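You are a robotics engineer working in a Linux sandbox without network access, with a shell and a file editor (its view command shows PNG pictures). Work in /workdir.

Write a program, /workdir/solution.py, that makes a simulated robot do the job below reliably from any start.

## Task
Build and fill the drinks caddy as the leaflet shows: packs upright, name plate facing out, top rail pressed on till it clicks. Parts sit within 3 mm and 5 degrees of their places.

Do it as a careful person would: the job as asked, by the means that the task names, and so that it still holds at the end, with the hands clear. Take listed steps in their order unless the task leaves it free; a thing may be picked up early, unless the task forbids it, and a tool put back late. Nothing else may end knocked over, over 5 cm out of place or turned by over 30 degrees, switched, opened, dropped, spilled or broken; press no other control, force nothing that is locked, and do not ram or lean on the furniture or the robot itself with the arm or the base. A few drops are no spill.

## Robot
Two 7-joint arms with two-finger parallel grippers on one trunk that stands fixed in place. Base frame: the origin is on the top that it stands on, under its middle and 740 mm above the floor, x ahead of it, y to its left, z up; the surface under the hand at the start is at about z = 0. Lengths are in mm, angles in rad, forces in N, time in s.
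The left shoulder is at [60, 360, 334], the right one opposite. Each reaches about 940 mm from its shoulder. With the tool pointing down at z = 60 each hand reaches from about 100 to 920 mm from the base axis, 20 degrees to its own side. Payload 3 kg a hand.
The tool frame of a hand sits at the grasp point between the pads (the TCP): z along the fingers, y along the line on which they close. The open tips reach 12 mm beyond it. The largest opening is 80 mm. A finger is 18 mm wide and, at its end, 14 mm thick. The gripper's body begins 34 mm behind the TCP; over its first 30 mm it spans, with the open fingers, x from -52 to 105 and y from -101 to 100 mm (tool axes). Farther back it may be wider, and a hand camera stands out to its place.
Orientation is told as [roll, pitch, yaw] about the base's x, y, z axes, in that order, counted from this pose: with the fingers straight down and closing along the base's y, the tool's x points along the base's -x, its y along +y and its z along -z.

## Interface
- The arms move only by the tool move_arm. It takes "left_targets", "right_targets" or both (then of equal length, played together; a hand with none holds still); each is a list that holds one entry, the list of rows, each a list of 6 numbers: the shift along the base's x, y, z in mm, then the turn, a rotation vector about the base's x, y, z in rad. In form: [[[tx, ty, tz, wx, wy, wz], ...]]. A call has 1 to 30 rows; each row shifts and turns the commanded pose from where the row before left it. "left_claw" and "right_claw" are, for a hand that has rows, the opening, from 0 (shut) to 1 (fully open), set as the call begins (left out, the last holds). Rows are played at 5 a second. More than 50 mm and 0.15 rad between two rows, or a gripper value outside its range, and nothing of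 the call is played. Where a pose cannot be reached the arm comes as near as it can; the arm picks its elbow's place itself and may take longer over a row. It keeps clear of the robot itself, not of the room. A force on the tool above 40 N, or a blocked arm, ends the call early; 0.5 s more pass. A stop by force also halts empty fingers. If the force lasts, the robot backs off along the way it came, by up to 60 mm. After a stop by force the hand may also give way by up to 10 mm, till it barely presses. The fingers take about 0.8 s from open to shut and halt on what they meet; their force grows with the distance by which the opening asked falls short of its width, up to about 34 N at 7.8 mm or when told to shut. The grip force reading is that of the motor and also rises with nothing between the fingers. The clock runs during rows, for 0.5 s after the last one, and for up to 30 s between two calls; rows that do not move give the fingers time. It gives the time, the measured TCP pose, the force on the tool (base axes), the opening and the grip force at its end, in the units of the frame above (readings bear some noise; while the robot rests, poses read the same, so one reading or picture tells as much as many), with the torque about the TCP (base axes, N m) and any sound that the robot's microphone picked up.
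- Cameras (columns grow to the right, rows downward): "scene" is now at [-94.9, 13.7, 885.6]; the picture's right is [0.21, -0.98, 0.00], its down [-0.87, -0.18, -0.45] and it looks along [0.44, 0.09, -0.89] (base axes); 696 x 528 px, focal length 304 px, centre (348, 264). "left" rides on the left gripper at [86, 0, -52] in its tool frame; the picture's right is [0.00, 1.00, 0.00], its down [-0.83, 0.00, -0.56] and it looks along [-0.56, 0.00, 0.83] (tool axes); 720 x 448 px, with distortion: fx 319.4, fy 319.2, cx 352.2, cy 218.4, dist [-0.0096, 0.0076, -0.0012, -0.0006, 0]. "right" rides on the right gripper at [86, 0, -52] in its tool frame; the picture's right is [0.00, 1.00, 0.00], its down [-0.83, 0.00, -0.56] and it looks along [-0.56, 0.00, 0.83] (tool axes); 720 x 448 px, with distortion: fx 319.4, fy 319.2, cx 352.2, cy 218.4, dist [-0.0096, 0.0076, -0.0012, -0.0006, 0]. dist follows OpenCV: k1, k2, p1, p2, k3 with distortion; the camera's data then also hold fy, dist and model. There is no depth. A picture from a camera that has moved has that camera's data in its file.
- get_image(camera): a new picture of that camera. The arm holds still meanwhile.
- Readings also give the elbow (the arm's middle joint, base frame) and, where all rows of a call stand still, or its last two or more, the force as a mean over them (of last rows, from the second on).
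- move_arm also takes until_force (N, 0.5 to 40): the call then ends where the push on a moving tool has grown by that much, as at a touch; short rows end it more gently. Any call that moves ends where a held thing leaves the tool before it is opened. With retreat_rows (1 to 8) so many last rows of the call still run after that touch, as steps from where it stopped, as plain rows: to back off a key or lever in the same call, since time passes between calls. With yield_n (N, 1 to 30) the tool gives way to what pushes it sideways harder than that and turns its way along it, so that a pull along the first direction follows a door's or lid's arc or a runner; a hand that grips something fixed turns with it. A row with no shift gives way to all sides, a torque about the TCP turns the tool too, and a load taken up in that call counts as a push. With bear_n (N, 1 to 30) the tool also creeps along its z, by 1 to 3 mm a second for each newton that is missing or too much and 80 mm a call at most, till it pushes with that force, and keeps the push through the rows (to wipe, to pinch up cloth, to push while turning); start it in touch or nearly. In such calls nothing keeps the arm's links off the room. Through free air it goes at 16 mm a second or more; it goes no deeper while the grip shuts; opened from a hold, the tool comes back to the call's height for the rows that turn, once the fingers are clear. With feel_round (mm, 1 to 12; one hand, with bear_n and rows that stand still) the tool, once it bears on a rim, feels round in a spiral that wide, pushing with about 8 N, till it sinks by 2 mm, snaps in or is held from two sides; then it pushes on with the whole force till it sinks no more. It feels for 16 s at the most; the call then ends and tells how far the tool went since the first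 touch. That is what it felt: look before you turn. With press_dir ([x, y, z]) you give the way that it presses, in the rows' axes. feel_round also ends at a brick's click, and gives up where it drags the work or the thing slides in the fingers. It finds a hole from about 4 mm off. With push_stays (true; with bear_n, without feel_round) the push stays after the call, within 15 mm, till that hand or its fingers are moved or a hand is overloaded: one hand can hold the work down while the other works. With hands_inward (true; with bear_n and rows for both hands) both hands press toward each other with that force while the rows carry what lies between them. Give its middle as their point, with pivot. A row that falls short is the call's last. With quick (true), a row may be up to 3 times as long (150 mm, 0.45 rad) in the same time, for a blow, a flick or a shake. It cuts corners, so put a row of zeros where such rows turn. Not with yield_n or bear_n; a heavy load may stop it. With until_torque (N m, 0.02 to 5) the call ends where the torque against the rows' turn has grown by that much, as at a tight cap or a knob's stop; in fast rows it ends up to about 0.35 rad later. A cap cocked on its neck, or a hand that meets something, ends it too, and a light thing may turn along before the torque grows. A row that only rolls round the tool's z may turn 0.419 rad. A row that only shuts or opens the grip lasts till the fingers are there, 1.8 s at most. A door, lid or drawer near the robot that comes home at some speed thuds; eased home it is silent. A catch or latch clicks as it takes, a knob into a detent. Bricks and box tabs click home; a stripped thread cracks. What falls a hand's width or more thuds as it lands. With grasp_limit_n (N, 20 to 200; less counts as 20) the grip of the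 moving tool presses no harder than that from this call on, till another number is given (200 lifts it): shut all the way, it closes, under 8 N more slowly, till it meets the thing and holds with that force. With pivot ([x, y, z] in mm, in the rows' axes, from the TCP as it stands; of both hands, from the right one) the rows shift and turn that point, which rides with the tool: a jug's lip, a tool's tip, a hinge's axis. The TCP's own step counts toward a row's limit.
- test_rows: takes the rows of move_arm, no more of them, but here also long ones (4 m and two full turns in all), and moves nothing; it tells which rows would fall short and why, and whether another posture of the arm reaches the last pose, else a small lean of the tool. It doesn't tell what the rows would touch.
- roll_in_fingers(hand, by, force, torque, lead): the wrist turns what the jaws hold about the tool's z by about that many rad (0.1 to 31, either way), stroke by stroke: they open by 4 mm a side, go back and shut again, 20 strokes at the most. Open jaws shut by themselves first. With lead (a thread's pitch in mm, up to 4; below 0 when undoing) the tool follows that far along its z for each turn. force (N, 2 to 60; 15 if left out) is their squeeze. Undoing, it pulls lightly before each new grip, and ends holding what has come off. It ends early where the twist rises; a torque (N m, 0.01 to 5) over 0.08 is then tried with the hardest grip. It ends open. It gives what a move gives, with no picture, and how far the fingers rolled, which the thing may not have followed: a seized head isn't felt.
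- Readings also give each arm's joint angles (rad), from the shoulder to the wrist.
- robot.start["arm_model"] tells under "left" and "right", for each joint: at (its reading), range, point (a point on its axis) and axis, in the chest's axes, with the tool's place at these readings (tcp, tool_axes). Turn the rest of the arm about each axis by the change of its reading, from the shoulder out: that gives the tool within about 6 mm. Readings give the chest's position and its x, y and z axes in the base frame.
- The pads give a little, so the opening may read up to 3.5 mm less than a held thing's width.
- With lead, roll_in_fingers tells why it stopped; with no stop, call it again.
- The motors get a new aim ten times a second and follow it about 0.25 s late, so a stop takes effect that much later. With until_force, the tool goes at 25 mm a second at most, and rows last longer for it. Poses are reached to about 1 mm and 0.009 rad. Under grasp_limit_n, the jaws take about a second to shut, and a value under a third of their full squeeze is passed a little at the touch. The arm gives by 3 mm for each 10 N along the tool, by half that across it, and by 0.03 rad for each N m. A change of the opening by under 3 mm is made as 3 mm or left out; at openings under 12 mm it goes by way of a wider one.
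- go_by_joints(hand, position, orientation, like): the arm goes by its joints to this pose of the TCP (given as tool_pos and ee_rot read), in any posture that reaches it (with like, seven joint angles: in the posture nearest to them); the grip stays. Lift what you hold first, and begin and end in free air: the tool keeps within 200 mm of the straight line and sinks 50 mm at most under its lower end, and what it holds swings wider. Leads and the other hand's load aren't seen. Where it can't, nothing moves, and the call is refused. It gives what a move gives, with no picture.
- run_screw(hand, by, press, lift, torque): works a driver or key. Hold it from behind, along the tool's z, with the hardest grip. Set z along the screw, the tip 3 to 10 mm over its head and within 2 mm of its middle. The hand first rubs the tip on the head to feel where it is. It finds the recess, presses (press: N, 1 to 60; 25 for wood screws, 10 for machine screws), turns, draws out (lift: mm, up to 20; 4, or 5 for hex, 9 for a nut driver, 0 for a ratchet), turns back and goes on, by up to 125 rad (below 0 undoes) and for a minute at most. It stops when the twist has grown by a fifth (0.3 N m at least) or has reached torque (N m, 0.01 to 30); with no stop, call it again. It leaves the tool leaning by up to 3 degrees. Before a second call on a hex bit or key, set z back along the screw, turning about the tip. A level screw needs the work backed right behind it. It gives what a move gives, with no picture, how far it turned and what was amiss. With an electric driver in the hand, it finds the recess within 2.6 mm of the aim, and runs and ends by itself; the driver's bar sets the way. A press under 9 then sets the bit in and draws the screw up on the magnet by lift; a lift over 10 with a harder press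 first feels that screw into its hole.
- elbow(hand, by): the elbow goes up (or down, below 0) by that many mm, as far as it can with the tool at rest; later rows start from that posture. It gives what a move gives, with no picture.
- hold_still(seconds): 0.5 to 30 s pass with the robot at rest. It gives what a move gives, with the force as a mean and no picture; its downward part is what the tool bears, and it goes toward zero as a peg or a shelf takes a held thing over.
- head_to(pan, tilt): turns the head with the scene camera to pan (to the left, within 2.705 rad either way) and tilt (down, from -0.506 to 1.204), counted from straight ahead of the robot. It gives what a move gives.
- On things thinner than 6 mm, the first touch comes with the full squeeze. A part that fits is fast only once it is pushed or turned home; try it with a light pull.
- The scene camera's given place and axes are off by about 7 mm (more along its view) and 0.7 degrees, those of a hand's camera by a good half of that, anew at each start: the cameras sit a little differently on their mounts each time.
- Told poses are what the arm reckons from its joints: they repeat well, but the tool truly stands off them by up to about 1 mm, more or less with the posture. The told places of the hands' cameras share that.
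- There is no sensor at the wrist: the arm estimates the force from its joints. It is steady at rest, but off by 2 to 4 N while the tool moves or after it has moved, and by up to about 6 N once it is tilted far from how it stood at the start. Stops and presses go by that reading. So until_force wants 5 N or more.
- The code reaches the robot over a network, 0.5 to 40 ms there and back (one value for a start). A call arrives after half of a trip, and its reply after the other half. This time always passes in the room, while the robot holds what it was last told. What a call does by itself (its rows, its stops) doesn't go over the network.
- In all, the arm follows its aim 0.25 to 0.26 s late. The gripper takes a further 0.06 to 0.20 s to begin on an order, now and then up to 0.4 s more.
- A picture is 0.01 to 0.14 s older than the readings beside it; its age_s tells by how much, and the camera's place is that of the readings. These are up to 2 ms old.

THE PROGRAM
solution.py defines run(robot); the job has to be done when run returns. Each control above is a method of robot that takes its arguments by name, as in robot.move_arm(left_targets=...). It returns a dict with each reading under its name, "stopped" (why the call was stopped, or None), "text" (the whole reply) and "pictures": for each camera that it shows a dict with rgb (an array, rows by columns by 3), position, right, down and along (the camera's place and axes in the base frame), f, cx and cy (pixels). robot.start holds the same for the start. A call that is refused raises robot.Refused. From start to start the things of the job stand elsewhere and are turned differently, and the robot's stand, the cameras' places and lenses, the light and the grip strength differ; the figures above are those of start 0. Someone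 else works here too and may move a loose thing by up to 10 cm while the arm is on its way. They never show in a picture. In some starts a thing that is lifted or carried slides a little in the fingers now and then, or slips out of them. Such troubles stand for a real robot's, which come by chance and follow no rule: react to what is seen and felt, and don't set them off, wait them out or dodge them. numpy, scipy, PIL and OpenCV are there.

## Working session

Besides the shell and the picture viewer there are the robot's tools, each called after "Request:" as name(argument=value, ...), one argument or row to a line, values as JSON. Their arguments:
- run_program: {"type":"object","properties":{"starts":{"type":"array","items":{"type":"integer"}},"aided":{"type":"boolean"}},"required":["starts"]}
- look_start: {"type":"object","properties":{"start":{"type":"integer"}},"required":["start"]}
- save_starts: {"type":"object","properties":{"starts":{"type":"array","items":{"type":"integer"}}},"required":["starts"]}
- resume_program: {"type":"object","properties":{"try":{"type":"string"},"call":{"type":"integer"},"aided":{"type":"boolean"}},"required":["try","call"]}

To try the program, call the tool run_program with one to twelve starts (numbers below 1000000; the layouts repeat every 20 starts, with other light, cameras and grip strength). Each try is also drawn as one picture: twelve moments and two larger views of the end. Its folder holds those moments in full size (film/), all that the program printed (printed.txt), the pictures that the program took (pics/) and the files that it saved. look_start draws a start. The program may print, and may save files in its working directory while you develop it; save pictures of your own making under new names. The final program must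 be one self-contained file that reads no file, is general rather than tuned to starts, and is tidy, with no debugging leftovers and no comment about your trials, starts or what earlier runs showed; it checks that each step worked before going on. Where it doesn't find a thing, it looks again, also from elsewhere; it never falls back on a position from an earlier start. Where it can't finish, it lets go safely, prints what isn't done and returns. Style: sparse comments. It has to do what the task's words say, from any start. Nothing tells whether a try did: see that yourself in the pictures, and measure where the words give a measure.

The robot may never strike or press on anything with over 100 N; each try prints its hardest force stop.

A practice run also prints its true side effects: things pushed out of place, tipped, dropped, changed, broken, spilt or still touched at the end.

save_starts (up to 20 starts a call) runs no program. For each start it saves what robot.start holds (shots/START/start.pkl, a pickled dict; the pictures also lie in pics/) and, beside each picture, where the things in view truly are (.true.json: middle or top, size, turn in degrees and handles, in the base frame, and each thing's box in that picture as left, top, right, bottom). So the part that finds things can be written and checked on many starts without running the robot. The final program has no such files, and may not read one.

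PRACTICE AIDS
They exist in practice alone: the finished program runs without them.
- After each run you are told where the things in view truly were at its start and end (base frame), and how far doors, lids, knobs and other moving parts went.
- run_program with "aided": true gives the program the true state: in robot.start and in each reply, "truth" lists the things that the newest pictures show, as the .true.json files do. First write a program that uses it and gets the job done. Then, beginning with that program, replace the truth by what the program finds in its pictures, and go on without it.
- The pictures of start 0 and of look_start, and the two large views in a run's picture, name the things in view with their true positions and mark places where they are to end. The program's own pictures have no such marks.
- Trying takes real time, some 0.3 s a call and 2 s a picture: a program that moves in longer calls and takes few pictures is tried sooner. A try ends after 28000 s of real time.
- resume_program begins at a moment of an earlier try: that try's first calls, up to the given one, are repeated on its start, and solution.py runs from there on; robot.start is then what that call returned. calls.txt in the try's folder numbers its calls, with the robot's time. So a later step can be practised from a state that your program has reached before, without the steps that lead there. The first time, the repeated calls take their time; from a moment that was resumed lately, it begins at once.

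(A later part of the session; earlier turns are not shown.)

```bash
cd /workdir && cat src/a_geom.py src/b_parts.py src/c_vision.py
```

```text
"""Builds and fills the drinks caddy: name plate, walls, dividers, packs, top rail."""
import copy
import functools
import itertools
from collections import namedtuple

import cv2
import numpy as np
from scipy.optimize import linear_sum_assignment
from scipy.sparse.csgraph import dijkstra
from scipy.spatial.transform import Rotation

PI = np.pi
EX, EY, EZ = np.eye(3)
CORNERS = np.array(list(itertools.product((-1.0, 1.0), repeat=3)))
GROW = np.array([[-1.0], [1.0]])


class Trouble(Exception):
    """A step did not work."""


# ---------------------------------------------------------------- geometry

def rot(vector):
    return cv2.Rodrigues(np.asarray(vector, float))[0]


def rotvec(matrix):
    return Rotation.from_matrix(matrix).as_rotvec()


def pose(p=(0, 0, 0), R=np.eye(3)):
    T = np.eye(4)
    T[:3, :3], T[:3, 3] = R, p
    return T


def flat(x, y, z, yaw=0.0):
    return pose((x, y, z), rot(EZ * yaw))


def inv(T):
    return pose(-T[:3, :3].T @ T[:3, 3], T[:3, :3].T)


def apply(T, points):
    return np.asarray(points) @ T[:3, :3].T + T[:3, 3]


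def shifted(T, by):
    return pose(T[:3, 3] + by, T[:3, :3])


def nudged(T, twist):
    """T shifted and turned about its own origin, in outer axes."""
    return pose(T[:3, 3] + twist[:3], rot(twist[3:]) @ T[:3, :3])


def twisted(poses, twists):
    """As nudged, for many twists at once."""
    moved = np.broadcast_to(poses, twists.shape[:-1] + (4, 4)).copy()
    turns = Rotation.from_rotvec(twists[..., 3:].reshape(-1, 3)).as_matrix().reshape(twists.shape[:-1] + (3, 3))
    moved[..., :3, :3], moved[..., :3, 3] = turns @ moved[..., :3, :3], moved[..., :3, 3] + twists[..., :3]
    return moved


def gap(A, B):
    """The twist that takes A to B."""
    return np.r_[B[:3, 3] - A[:3, 3], rotvec(B[:3, :3] @ A[:3, :3].T)]


def line(A, B, step=45.0, turn=0.13):
    """Evenly spaced poses after A, up to B."""
    twist = gap(A, B)
    count = max(1, int(np.ceil(max(norm(twist[:3]) / step, norm(twist[3:]) / turn))))
    return [nudged(A, twist * (k + 1) / count) for k in range(count)]


def yaw_of(T):
    return np.arctan2(T[1, 0], T[0, 0])


def wrap(angle):
    return (angle + PI) % (2 * PI) - PI


def norm(v):
    return np.linalg.norm(v, axis=-1)


def around(middle, half):
    return middle - half, middle + half


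def box(x, y, z):
    return np.array([x, y, z], float).T


def hidden(eye, points, boxes):
    """Whether a box lies between the eye and each point."""
    ray = (points - eye)[:, None, :]
    ray = np.where(np.abs(ray) < 1e-9, 1e-9, ray)
    a, b = (boxes[:, 0] - eye) / ray, (boxes[:, 1] - eye) / ray
    enter, leave = np.minimum(a, b).max(-1), np.maximum(a, b).min(-1)
    return ((enter < leave) & (leave > 0) & (enter < 1)).any(-1)


def solids(boxes, poses):
    """The boxes at each pose, as rows of middle, half sizes and axes."""
    poses = np.reshape(poses, (-1, 4, 4))
    middle = boxes.mean(1) @ poses[:, :3, :3].transpose(0, 2, 1) + poses[:, None, :3, 3]
    half = np.tile((boxes[:, 1] - boxes[:, 0]) / 2, (len(poses), 1))
    return np.c_[middle.reshape(-1, 3), half, np.repeat(poses[:, :3, :3].reshape(-1, 9), len(boxes), 0)]


def separations(first, second, cap):
    """For each solid of the first set, its least gap to the second (below 0: overlap), or cap if that is less."""
    axes = second[:, 6:].reshape(-1, 3, 3)
    local = np.einsum("abi,bij->abj", first[:, None, :3] - second[:, :3], axes)
    i, j = np.nonzero((np.abs(local) - second[:, 3:6]).max(-1) - norm(first[:, None, 3:6]) < cap)
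    a, b = first[i], second[j]
    back = a[:, 6:].reshape(-1, 3, 3).transpose(0, 2, 1)
    C = back @ axes[j]
    t = back @ (b[:, :3] - a[:, :3])[..., None]
    A, ha, hb = np.abs(C), a[:, 3:6, None], b[:, None, 3:6]
    p, q = [1, 2, 0], [2, 0, 1]
    faces = np.maximum(np.abs(t[..., 0]) - ha[..., 0] - (A * hb).sum(2),
                       np.abs((C * t).sum(1)) - hb[:, 0] - (A * ha).sum(1))
    crossed = (np.abs(t[:, q] * C[:, p] - t[:, p] * C[:, q]) - ha[:, p] * A[:, q] - ha[:, q] * A[:, p]
               - hb[..., p] * A[..., q] - hb[..., q] * A[..., p])
    crossed = np.where(A < 0.999, crossed / np.sqrt(np.maximum(1 - C ** 2, 1e-6)), -np.inf)
    least = np.full(len(first), float(cap))
    np.minimum.at(least, i, np.maximum(faces.max(1), crossed.max((1, 2))))
    return least


def separation(first, second, cap=60.0):
    return separations(first, second, cap).min()


class Shape:
    """Solid boxes and the edges that show in a picture, in a part's own axes."""

    def __init__(self, boxes):
        self.boxes = np.array(boxes, float)
        self.lo, self.hi = self.boxes[:, 0].min(0), self.boxes[:, 1].max(0)
        self.edges, self.posts = np.zeros((0, 13)), []

    def edge(self, a, b, face, other, bright=0):
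        """An edge between two faces; bright is 1 where `face` is the brighter side, -1 where darker."""
        a, b = np.array(a, float), np.array(b, float)
        cuts = np.linspace(a, b, int(np.ceil(norm(b - a) / 12)) + 1)
        rows = [np.r_[p, q, face, other, bright] for p, q in zip(cuts, cuts[1:])]
        self.edges = np.vstack([self.edges, rows])

    def rim(self, x, y, z, up=1, hole=False, bright=0, trim=0.8):
        """The four edges round a level rectangle."""
        out = -1 if hole else 1
        for i, s in enumerate((-out, out)):
            self.edge((x[0] + trim, y[i], z), (x[1] - trim, y[i], z), up * EZ, s * EY, bright)
            self.edge((x[i], y[0] + trim, z), (x[i], y[1] - trim, z), up * EZ, s * EX, bright)

    def uprights(self, x, y, z, notch=False):
        for (i, sx), (j, sy) in itertools.product(enumerate((-1, 1)), repeat=2):
            self.edge((x[i], y[j], z[0]), (x[i], y[j], z[1]), sy * EY, (-sx if notch else sx) * EX)

    def outline(self, eye):
        """The edges, and the flanks of the dark round posts as seen from eye."""
        rows = [self.edges]
        for x, radius, z0, z1 in self.posts:
            toward = np.r_[eye[0] - x, eye[1], 0]
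            near = min(radius / norm(toward), 0.9)
            toward /= norm(toward)
            cuts = np.linspace(z0, z1, int((z1 - z0) / 12) + 2)
            for side in (-1, 1):
                out = toward * near + side * np.cross(EZ, toward) * np.sqrt(1 - near ** 2)
                p = x * EX + radius * out
                rows.append([np.r_[p + a * EZ, p + b * EZ, toward, out, -1] for a, b in zip(cuts, cuts[1:])])
        return np.vstack(rows)


# ---------------------------------------------------------------- parts (mm; x along the part, z up from its foot)

TRAY_TOP, BASE_TOP, GROOVE_FLOOR, WALL_TOP = 10.0, 18.0, 10.0, 64.0
FLOORS = (0, TRAY_TOP, 18.5)  # the table, a tray, a rack or the base
SIDE_Y, PLATE_Y, ROW_Y = 41.0, -61.0, 23.0
NOTCH_X = (-112.0, -56.0, 0.0, 56.0, 112.0)
CELL_X = (-84.0, -28.0, 28.0, 84.0)
PEG_X, PEG_HEIGHT, NOTCH_DEPTH, NOTCH_HALF, BEVEL = 84.0, 14.0, 23.2, 3.6, 1.5
BACK_ROW = ("berry", "coffee", "chai", "malt")
FRONT_ROW = ("orange", "cocoa", "lemon", "mint")
TINTS = {"berry": (0.34, 0.26), "coffee": (0.10, -0.17), "chai": (0.81, -0.23), "malt": (-0.20, 0.25),
         "orange": (0.49, -0.87), "cocoa": (0.41, -0.37), "lemon": (0.17, -1.14), "mint": (-0.29, -0.47)}


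def slot_shape():
    shape = Shape([box((-138, 138), (-70, 70), (0, BASE_TOP))])
    shape.rim(around(0, 45.5), around(PLATE_Y, 2.65), BASE_TOP, hole=True, bright=1)
    return shape


def base_shape():
    shape = slot_shape()
    shape.rim((-138, 138), (-70, 70), BASE_TOP)
    for y, half in ((-SIDE_Y, 3.75), (0, 8.75), (SIDE_Y, 3.75)):
        shape.rim(around(0, 127.75), around(y, half), BASE_TOP, hole=True, bright=1)
    return shape


def leaflet_shape():
    shape = Shape([box((-210, 210), (0, 4), (0, 297))])
    for side in (-1, 1):
        shape.edge((210 * side, 0, 3), (210 * side, 0, 294), -EY, side * EX, bright=1)
    shape.edge((-208, 0, 297), (208, 0, 297), -EY, EZ, bright=1)
    shape.edge((-208, 0, 0), (208, 0, 0), -EY, -EZ)
    return shape


def block_shape(length, thickness, height):
    x, y = around(0, length / 2), around(0, thickness / 2)
    shape = Shape([box(x, y, (0, height))])
    shape.rim(x, y, height)
    shape.rim(x, y, 0, up=-1)
    shape.uprights(x, y, (1, height - 1))
    return shape


def wall_shape(thickness, pegs=()):
    y, top = around(0, thickness / 2), WALL_TOP - GROOVE_FLOOR
    floor = top - NOTCH_DEPTH
    ends = [-127] + [x + s * NOTCH_HALF for x in NOTCH_X for s in (-1, 1)] + [127]
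    teeth = list(zip(ends[::2], ends[1::2]))
    shape = Shape([box((-127, 127), y, (0, floor))] + [box(x, y, (floor, top)) for x in teeth]
                  + [box(around(x, 4), (-4, 4), (top, top + PEG_HEIGHT)) for x in pegs])
    for x in teeth:
        shape.rim(np.where(np.abs(x) < 127, x + np.array([BEVEL, -BEVEL]), x), y, top)
    for x in NOTCH_X:
        for s in (-1, 1):
            lip = x + s * NOTCH_HALF
            shape.edge((lip, y[0] + 0.8, top - BEVEL), (lip, y[1] - 0.8, top - BEVEL), (EZ - s * EX) / np.sqrt(2), -s * EX)
        shape.uprights(around(x, NOTCH_HALF), y, (floor + 1, top - 2), notch=True)
        for side in y:
            shape.edge((x - 3, side, floor), (x + 3, side, floor), EZ, np.sign(side) * EY)
    shape.uprights((-127, 127), y, (1, top - 2))
    shape.rim((-127, 127), y, 0, up=-1)
    shape.posts = [(x, 3.95, top + 2, top + PEG_HEIGHT - 2) for x in pegs]
    return shape


def divider_shape():
    y, top = (-3, 3), WALL_TOP - BASE_TOP
    notches = [around(-SIDE_Y, NOTCH_HALF), around(0, 5 + NOTCH_HALF), around(SIDE_Y, NOTCH_HALF)]
    ends = [-53, *np.ravel(notches), 53]
    shape = Shape([box((-53, 53), y, (NOTCH_DEPTH, top))]
                  + [box(x, y, (0, NOTCH_DEPTH)) for x in zip(ends[::2], ends[1::2])])
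    bevelled = around(0, 52.85), around(0, 2.85)
    shape.rim(*bevelled, top - 0.15)
    shape.uprights(*bevelled, (1, top - 1))
    for side in (-1, 1):
        shape.edge((52.85 * side, -2.2, 0.15), (52.85 * side, 2.2, 0.15), side * EX, -EZ)
        for left, right in zip(ends[::2], ends[1::2]):
            shape.edge((left + 2, 2.85 * side, 0.15), (right - 2, 2.85 * side, 0.15), side * EY, -EZ)
    for x in notches:
        shape.uprights(x, y, (2.5, NOTCH_DEPTH - 1), notch=True)
        for side in y:
            shape.edge((x[0] + 1, side, NOTCH_DEPTH), (x[1] - 1, side, NOTCH_DEPTH), -EZ, np.sign(side) * EY)
    return shape


def rail_shape():
    x, y, z = around(0, 93.4), around(0, 7.6), (58.0, 72.4)
    shape = Shape([box(x, y, z)] + [box(around(s * PEG_X, 6), (-6, 6), (0, z[0])) for s in (-1, 1)])
    shape.rim(x, y, z[1], trim=2)
    shape.rim(x, y, z[0], up=-1, trim=2)
    shape.uprights(x, y, (z[0] + 2, z[1] - 2))
    for s in (-1, 1):
        shape.posts.append((s * PEG_X, 7.9, 3, z[0] - 3))
        for angle in np.arange(8) * PI / 4:
            out = rot(EZ * angle) @ EX
            middle, half = s * PEG_X * EX + 7.7 * out, 2.2 * np.cross(EZ, out)
            shape.edge(middle - half, middle + half, -EZ, out)
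    return shape


def rack_shape(part):
    """The two ridges between which a thin part stands on its tray."""
    x, ys = around(0, 0.7 * part.hi[0]), [around(side * (part.hi[1] + 3), 2) for side in (-1, 1)]
    shape = Shape([box(x, y, (0, 9)) for y in ys])
    for y in ys:
        shape.rim(x, y, 9)
        shape.rim(x, y, 0, up=-1)
    return shape


def racked_shape(part):
    """A part as it shows on its tray, with its foot behind the rack if it has one."""
    racked = copy.copy(part)
    racked.boxes = np.vstack([part.boxes, *([RACKS[part].boxes] if part in RACKS else [])])
    return racked


def built_shape(parts):
    """The base with the edges of the given (shape, pose) parts added, and without the rims that they fill."""
    built = Shape(BASE.boxes)
    built.edges = BASE.edges
    for shape, T in parts:
        local = apply(inv(T), (built.edges[:, :3] + built.edges[:, 3:6]) / 2)
        covered = ((local > shape.lo - 1.5) & (local < shape.hi + 1.5)).all(1) & (built.edges[:, 12] > 0)
        e = shape.edges
        added = np.c_[apply(T, e[:, :3]), apply(T, e[:, 3:6]), e[:, 6:9] @ T[:3, :3].T, e[:, 9:12] @ T[:3, :3].T, e[:, 12]]
        built.edges = np.vstack([built.edges[~covered], added])
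    return built


BASE, SIDE, MIDDLE = base_shape(), wall_shape(6), wall_shape(16, (-PEG_X, PEG_X))
DIVIDER, RAIL = divider_shape(), rail_shape()
PLATE, PACK, SLOT, LEAFLET = block_shape(90, 4.2, 34), block_shape(45.3, 25.3, 82), slot_shape(), leaflet_shape()
RACKS = {part: rack_shape(part) for part in (SIDE, DIVIDER, PLATE)}
BODY_HEIGHTS = {MIDDLE: (0, WALL_TOP - GROOVE_FLOOR), RAIL: RAIL.boxes[0, :, 2]}
TRAY = Shape([box(around(0, 135.5), around(0, 140.5), (0, TRAY_TOP))])
STANDING = (np.eye(3),)
PACK_RESTS, PART_RESTS = (STANDING + (rot(EX * PI / 2), rot(turn * PI / 2)) for turn in (EY, -EX))
ABOUT_FACE = flat(0, 0, 0, PI)
LEAFLET_LEAN, LEAFLET_X = np.radians(30), 492.0

# The hand in the tool's axes: palm, body, camera, the box opposite it, flange, round wrist.
HAND = np.array([box((-20, 20), (-101, 101), (-58, -34)), box((-31, 31), (-103, 103), (-105, -58)),
                 box((20, 106), (-18, 18), (-95, -36)), box((-53, -20), (-20, 20), (-90, -45)),
                 box((-52, 52), (-52, 52), (-165, -105)),
                 *(box(around(0, x), around(0, y), (-290, -165)) for x, y in ((70, 36), (57, 57), (36, 70)))])
# The room that the hand's camera needs to see what is held.
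LENS = np.array([box((70, 100), (-10, 10), (-60, -30))])

# The room: table, back wall, shelf, the robot's camera mast with its foot, and its two round columns.
ROOM = np.array([box((-200, 900), (-1200, 1200), (-100, 0)), box((728, 900), (-1200, 1200), (0, 900)),
                 box((425, 900), (-1200, 1200), (640, 900)),
                 box((-120, 12), (-18, 18), (0, 900)), box((-120, 69), (-27, 27), (0, 104)), box((-60, 60), (-55, 55), (0, 60)),
                 *(box((-100, x), around(y, half), (0, 400)) for y in (-360, 360) for x, half in ((135, 35), (120, 62), (98, 80)))])


def body_of(shape):
    """The corners of a part's main block, without pegs and posts."""
    lo, hi = shape.lo.copy(), shape.hi.copy()
    lo[2], hi[2] = BODY_HEIGHTS.get(shape, (lo[2], hi[2]))
    return lo, hi


def head_down(shape):
    return pose((0, 0, shape.hi[2]), rot(EY * PI))


def finger_boxes(width):
    """Both fingers in the tool's axes, as stacked boxes."""
    steps = ((12, 2, 0, 15), (2, -7, 0, 18), (-7, -20, 7, 23), (-20, -40, 10, 27))
    return np.array([box((-10, 10), sorted((s * (width / 2 + inner), s * (width / 2 + outer))), (z1, z0))
                     for s in (-1, 1) for z0, z1, inner, outer in steps])


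def pads_shape(width):
    """The edges of the dark pads that the hand's camera sees, in the tool's axes."""
    shape, w = Shape([box((0, 1), (0, 1), (-200, -199))]), width / 2
    for s in (-1, 1):
        shape.edge((8.25, s * (w + 1), 9.2), (8.25, s * (w + 7), 9.2), EX, EZ, -1)
        shape.edge((-8.25, s * (w + 1), -6.4), (-8.25, s * (w + 6), -6.4), -EZ, -EX, -1)
        shape.edge((8.25, s * (w + 9.45), -4.5), (8.25, s * (w + 9.45), 7), EX, s * EY, -1)
        shape.edge((6, s * (w + 7.93), -6.4), (-6, s * (w + 7.93), -6.4), -EZ, s * EY, -1)
    return shape


def hand(poses, width):
    return solids(np.vstack([HAND, finger_boxes(width)]), poses)


def laid(shape, T, floor):
    """T turned about the shape's middle till a face lies level, and set on the floor height."""
    middle, k = (shape.lo + shape.hi) / 2, np.abs(T[2, :3]).argmax()
    R = Rotation.align_vectors([EZ], [T[:3, k] * np.sign(T[2, k])])[0].as_matrix() @ T[:3, :3]
    return pose(np.r_[apply(T, middle)[:2], floor + (shape.hi - middle)[k]], R) @ pose(-middle)


def levelled(shape, T):
    """T laid exactly on the floor that it nearly rests on, if there is one."""
    rests = [laid(shape, T, floor) for floor in FLOORS]
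    return next((rest for rest in rests if norm(gap(T, rest)[:3]) < 2.5 and norm(gap(T, rest)[3:]) < 0.03), T)


class Thing:
    def __init__(self, name, shape, T):
        self.name, self.shape, self.T = name, shape, T
        self.home, self.lost, self.missed = None, False, []

    @property
    def middle(self):
        return apply(self.T, (self.shape.lo + self.shape.hi) / 2)

    @property
    def boxes(self):
        """The room that it claims. A pack in its cell yields a little to a finger's back."""
        return self.shape.boxes - GROW * EY * 4.4 * (self.shape is PACK and self.home is not None)


# ---------------------------------------------------------------- fitting shapes to pictures

PIXEL_NOISE, BLUR_NOISE, SURFACE_NOISE = 0.7, 0.5, 0.12
POSE_NOISE = np.array([0.4, 0.4, 0.4, 0.001, 0.001, 0.001])
MOUNT_NOISE = np.array([3, 3, 4, 0.007, 0.007, 0.007])
RESTING = np.array([8, 8, 0.7, 0.003, 0.003, 0.1])
ANYHOW = np.array([8, 8, 6, 0.1, 0.1, 0.1])


def camera_pose(picture):
    axes = np.array([picture[k] for k in ("right", "down", "along")]).T
    return pose(picture["position"], Rotation.from_matrix(axes).as_matrix())


class View:
    """One picture of a hand camera, with the tool's pose when it was taken."""

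    def __init__(self, picture, arm):
        self.arm, self.rgb = arm, picture["rgb"].astype(np.float32)
        # The readings tell the tool's place best, the picture's data its axes.
        self.tool = pose(arm.T[:3, 3], camera_pose(picture)[:3, :3] @ arm.mount[:3, :3].T)
        self.told = self.tool @ arm.mount
        self.f = np.array([picture["f"], picture.get("fy", picture["f"])])
        self.centre = np.array([picture["cx"], picture["cy"]])
        self.dist = np.array(picture.get("dist", np.zeros(5)), float)
        self.size = np.array(self.rgb.shape[1::-1])
        self.fingers = [(Shape(finger_boxes(arm.width) + GROW * (0.5 + arm.doubt)), self.tool)]

    @property
    def camera(self):
        return self.told @ self.arm.mount_error

    def project(self, points):
        c = apply(inv(self.camera), points)
        z = np.maximum(c[..., 2], 1.0)
        x, y = c[..., 0] / z, c[..., 1] / z
        r = np.minimum(x * x + y * y, 3.0)
        k1, k2, p1, p2 = self.dist[:4]
        g = 1 + r * (k1 + r * k2)
        uv = np.stack([x * g + 2 * p1 * x * y + p2 * (r + 2 * x * x),
                       y * g + 2 * p2 * x * y + p1 * (r + 2 * y * y)], -1)
        return np.where(c[..., 2:] > 10, uv * self.f + self.centre, -1e3)

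    def sample(self, uv):
        grid = uv.reshape(len(uv), -1, 2).astype(np.float32)
        return cv2.remap(self.rgb, grid, None, cv2.INTER_LINEAR, borderMode=cv2.BORDER_REPLICATE).reshape(uv.shape[:-1] + (3,))

    def frames(self, uv):
        return ((uv > 4) & (uv < self.size - 5)).all(-1)

    def open_at(self, uv):
        """Which pixels show something else than the fingers."""
        free = np.ones(self.rgb.shape[:2], np.uint8)
        for low, high in self.fingers[0][0].boxes + GROW:
            corners = self.project(apply(self.tool, np.where(CORNERS > 0, high, low)))
            cv2.fillConvexPoly(free, cv2.convexHull(corners.astype(np.int32)), 0)
        column, row = np.moveaxis(np.clip(uv, 0, self.size - 1).astype(int), -1, 0)
        return free[row, column] * self.frames(uv)

    def sees(self, points, screens=()):
        """Which points lie in the picture and behind neither the fingers nor a (shape, pose) of screens."""
        ok = self.frames(self.project(points))
        for shape, T in [*self.fingers, *screens]:
            back = inv(T)
            ok[ok] = ~hidden(apply(back, self.camera[:3, 3]), apply(back, points[ok]), shape.boxes - GROW * 0.6)
        return ok


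class Edges:
    """Contrast profiles across the visible edges of a shape, in one view."""
    STEP = 0.5

    def __init__(self, view, shape, T, reach, screens=()):
        R, camera = T[:3, :3], view.camera
        e = shape.outline(apply(inv(T), camera[:3, 3]))
        a, b = apply(T, e[:, :3]), apply(T, e[:, 3:6])
        ray = camera[:3, 3] - (a + b) / 2
        ray /= norm(ray)[:, None]
        facing = np.stack([(ray * (e[:, k:k + 3] @ R.T)).sum(1) for k in (6, 9)], 1)
        along = view.project(b) - view.project(a)
        ok = (facing.max(1) > 0.05) & (norm(along) > 2.5)
        ok &= view.sees(np.vstack([a, b]), [(shape, T), *screens]).reshape(2, -1).all(0)
        self.view, self.index, self.count = view, np.flatnonzero(ok), ok.sum()
        if not self.count:
            return
        e, a, b, along, facing = e[ok], a[ok], b[ok], along[ok], facing[ok]
        self.points, self.weight = (a + b) / 2, np.minimum(norm(along), 20) / 20
        runs = np.abs(e[:, 3:6] - e[:, :3]).argmax(1)
        totals = np.bincount(runs, self.weight)
        self.share = self.weight * np.minimum(np.sqrt(totals.max() / totals[runs]), 4)
        normal = along[:, ::-1] * (1, -1) / norm(along)[:, None]
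        c = apply(inv(camera), self.points)
        slope = normal * view.f / c[:, 2:]
        self.slope = np.c_[slope, -(slope * c[:, :2]).sum(1) / c[:, 2]] @ camera[:3, :3].T

        self.half = int(reach / self.STEP) + 2
        offsets = np.arange(-self.half - 2, self.half + 3) * self.STEP
        spots = view.project(a[:, None] + (b - a)[:, None] * np.linspace(0.05, 0.95, 9)[:, None])
        colour = view.sample(spots[:, :, None] + normal[:, None, None] * offsets[:, None]).mean(1)
        change = (colour[:, 4:] + colour[:, 3:-1] - colour[:, 1:-3] - colour[:, :-4]) / 3
        change /= colour.mean(2, keepdims=True).mean(1, keepdims=True) + 12
        grey = change.mean(2)
        tint = norm(change - grey[..., None])
        outward = np.array([(self.slope * (e[:, k:k + 3] @ R.T)).sum(1) for k in (6, 9)])
        self.outward, self.bulge = np.sign(outward).mean(0), outward.sum(0)
        sign = (-e[:, 12] * np.sign(outward[1]) * (facing[:, 0] > 0.05))[:, None]
        grey = np.where(sign == 0, grey, np.maximum(grey * sign, 0))
        self.contrast = np.hypot(grey, np.where(sign == 0, 1.0, 0.5) * tint)
        self.response = self.contrast ** 2 / (self.contrast ** 2 + 0.04 ** 2)
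        self.crest = self.response * (self.contrast / (cv2.dilate(self.contrast, np.ones((1, 9))) + 1e-6)) ** 2

    def jacobian(self, origin):
        return np.c_[self.slope, np.cross(self.points - origin, self.slope)]

    def score(self, origin, twists, slack):
        """Summed edge evidence, within slack pixels, with the shape moved by each twist."""
        crest = cv2.GaussianBlur(cv2.dilate(self.crest, np.ones((1, 2 * int(slack) + 1))), (0, 1), slack + 0.3)
        k = np.rint(twists @ self.jacobian(origin).T / self.STEP).astype(int)
        return crest[np.arange(self.count), np.clip(k + self.half, 0, 2 * self.half)] @ self.share

    def match(self, spread):
        """Offset in pixels to the likeliest contrast peak of each edge, and that peak's response."""
        c = self.contrast
        at = np.arange(1 - self.half, self.half) * self.STEP
        peak = (c[:, 1:-1] >= c[:, :-2]) & (c[:, 1:-1] > c[:, 2:])
        merit = peak * np.sqrt(c[:, 1:-1]) * np.exp(-0.5 * (at / spread) ** 2)
        k, rows = merit.argmax(1), np.arange(self.count)
        lo, mid, hi = c[rows, k], c[rows, k + 1], c[rows, k + 2]
        fine = np.clip(0.5 * (lo - hi) / np.minimum(lo - 2 * mid + hi, -1e-9), -0.5, 0.5)
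        return at[k] + fine * self.STEP, self.response[rows, k + 1] * peak[rows, k]

    def equations(self, origin, spread):
        """Normal equations for the shape's twist about origin, allowing for a blurred outline and the told pose's error."""
        offset, response = self.match(spread)
        w = np.sqrt(self.weight * self.share) * response * np.maximum(1 - (offset / (2 * spread)) ** 2, 0) ** 2 / PIXEL_NOISE ** 2
        J = self.jacobian(origin)
        N, noise = np.c_[J, self.outward, self.bulge], np.r_[POSE_NOISE, BLUR_NOISE, SURFACE_NOISE]
        shared = (J.T * w) @ N @ np.linalg.inv((N.T * w) @ N + np.diag(noise ** -2.0))
        K = (J.T - shared @ N.T) * w
        return K @ J, K @ offset


def edges_in(views, shape, T, reach, screens=()):
    return [edges for edges in (Edges(view, shape, T, reach, screens) for view in views) if edges.count > 2]


def support(views, shape, T, screens=(), swell=0):
    """The share of the shape's visible edges that the pictures bear out, with its outline up to swell steps off."""
    found, total = edges_in(views, shape, T, 3, screens), 0
    for e in found:
        crest = cv2.dilate(e.crest, np.ones((1, 3)))
        total += max(crest[np.arange(e.count), e.half + (k * e.outward).astype(int)] @ e.share for k in range(-swell, swell + 1))
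    return total / (sum(e.share.sum() for e in found) + 1.5)


def snap(views, shape, T, spans, screens=(), axes=np.eye(3)):
    """T moved to where the edges agree best, within spans (a twist's six limits, in axes)."""
    spans, turn = np.array(spans, float), np.kron(np.eye(2), axes)
    found = edges_in(views, shape, T, 0, screens)
    if not found:
        return T
    pace = np.abs(np.vstack([edges.jacobian(T[:3, 3]) for edges in found]) @ turn)
    found = edges_in(views, shape, T, np.percentile(pace @ spans, 90) + 3, screens)
    pace = np.percentile(pace, 95, axis=0)
    slack = 0.8
    while np.prod(2 * np.ceil(spans * pace / slack) + 1) > 4000:
        slack *= 1.15
    counts = np.ceil(spans * pace / slack)
    cell, best = spans / np.maximum(counts, 1), np.zeros((1, 6))
    while True:
        grid = np.stack(np.meshgrid(*[np.arange(-n, n + 1) for n in counts]), -1).reshape(-1, 6)
        twists = np.unique((best[:, None] + grid * cell).reshape(-1, 6).round(6), axis=0)
        score = sum(edges.score(T[:3, 3], twists @ turn.T, slack) for edges in found)
        score *= 1 - 0.04 * norm(twists / (spans + 1e-9)) ** 2
        best = twists[np.argsort(-score)[:max(8, 2000 // 3 ** np.count_nonzero(spans))]]
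        if slack < 1:
            return nudged(T, turn @ best[0])
        slack, cell, counts = slack / 2, cell / 2, np.minimum(counts, 1)


def fit(views, shape, T, sigmas=RESTING, screens=(), spreads=(2, 1.3, 1), prior=None, axes=np.eye(3)):
    """The pose that suits the edges best; sigmas (in axes) tell how far it may lie from the prior."""
    prior = T if prior is None else prior
    turn = np.kron(np.eye(2), axes)
    stiffness = turn @ np.diag(np.asarray(sigmas) ** -2.0) @ turn.T
    for spread in spreads:
        H, g = stiffness.copy(), stiffness @ gap(T, prior)
        for edges in edges_in(views, shape, T, 2 * spread + 1, screens):
            h, pull = edges.equations(T[:3, 3], spread)
            H, g = H + h, g + pull
        T = nudged(T, np.linalg.solve(H, g))
    return T


def calibrate(arm, views, thing):
    """Finds how the hand's camera truly sits, together with the pose of a resting thing."""
    shape, prior = thing.shape, thing.T
    stiffness = np.r_[MOUNT_NOISE, RESTING] ** -2.0
    for spans in ((16, 16, 12, 0, 0, 0.04), (7, 7, 5, 0, 0, 0.02), (4, 4, 3, 0, 0, 0.01), None, None, None):
        H, g = np.diag(stiffness), stiffness * np.r_[gap(arm.mount_error, np.eye(4)), gap(thing.T, prior)]
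        for view in views:
            T = thing.T
            if spans:
                T = fit([view], shape, snap([view], shape, T, spans), (5, 5, 5, 0.01, 0.01, 0.02))
            if support([view], shape, T) < 0.45:
                continue
            h, pull = Edges(view, shape, T, 3).equations(T[:3, 3], 1)
            R, arm_of_turn = view.camera[:3, :3], T[:3, 3] - view.camera[:3, 3]
            A = np.c_[-np.kron(np.eye(2), R), np.eye(6)]
            A[:3, 3:6] = -np.cross(R.T, arm_of_turn).T
            H, g = H + A.T @ h @ A, g + A.T @ (pull + h @ gap(thing.T, T))
        step = np.linalg.solve(H, g)
        arm.mount_error = arm.mount_error @ pose(step[:3], rot(step[3:6]))
        thing.T = nudged(thing.T, step[6:])


def pad_offset(views, width):
    """Where the middle between the pads shows in the tool's axes. The mean of the views blurs all else away."""
    blend, pads = copy.copy(views[0]), pads_shape(width)
    blend.rgb, blend.fingers = np.mean([view.rgb for view in views], 0), []
    T = fit([blend], pads, snap([blend], pads, blend.tool, (3, 3, 3, 0, 0, 0)), (3, 3, 3, 0.002, 0.002, 0.002))
    return (inv(blend.tool) @ T)[:3, 3] * (support([blend], pads, T) > 0.5)
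```

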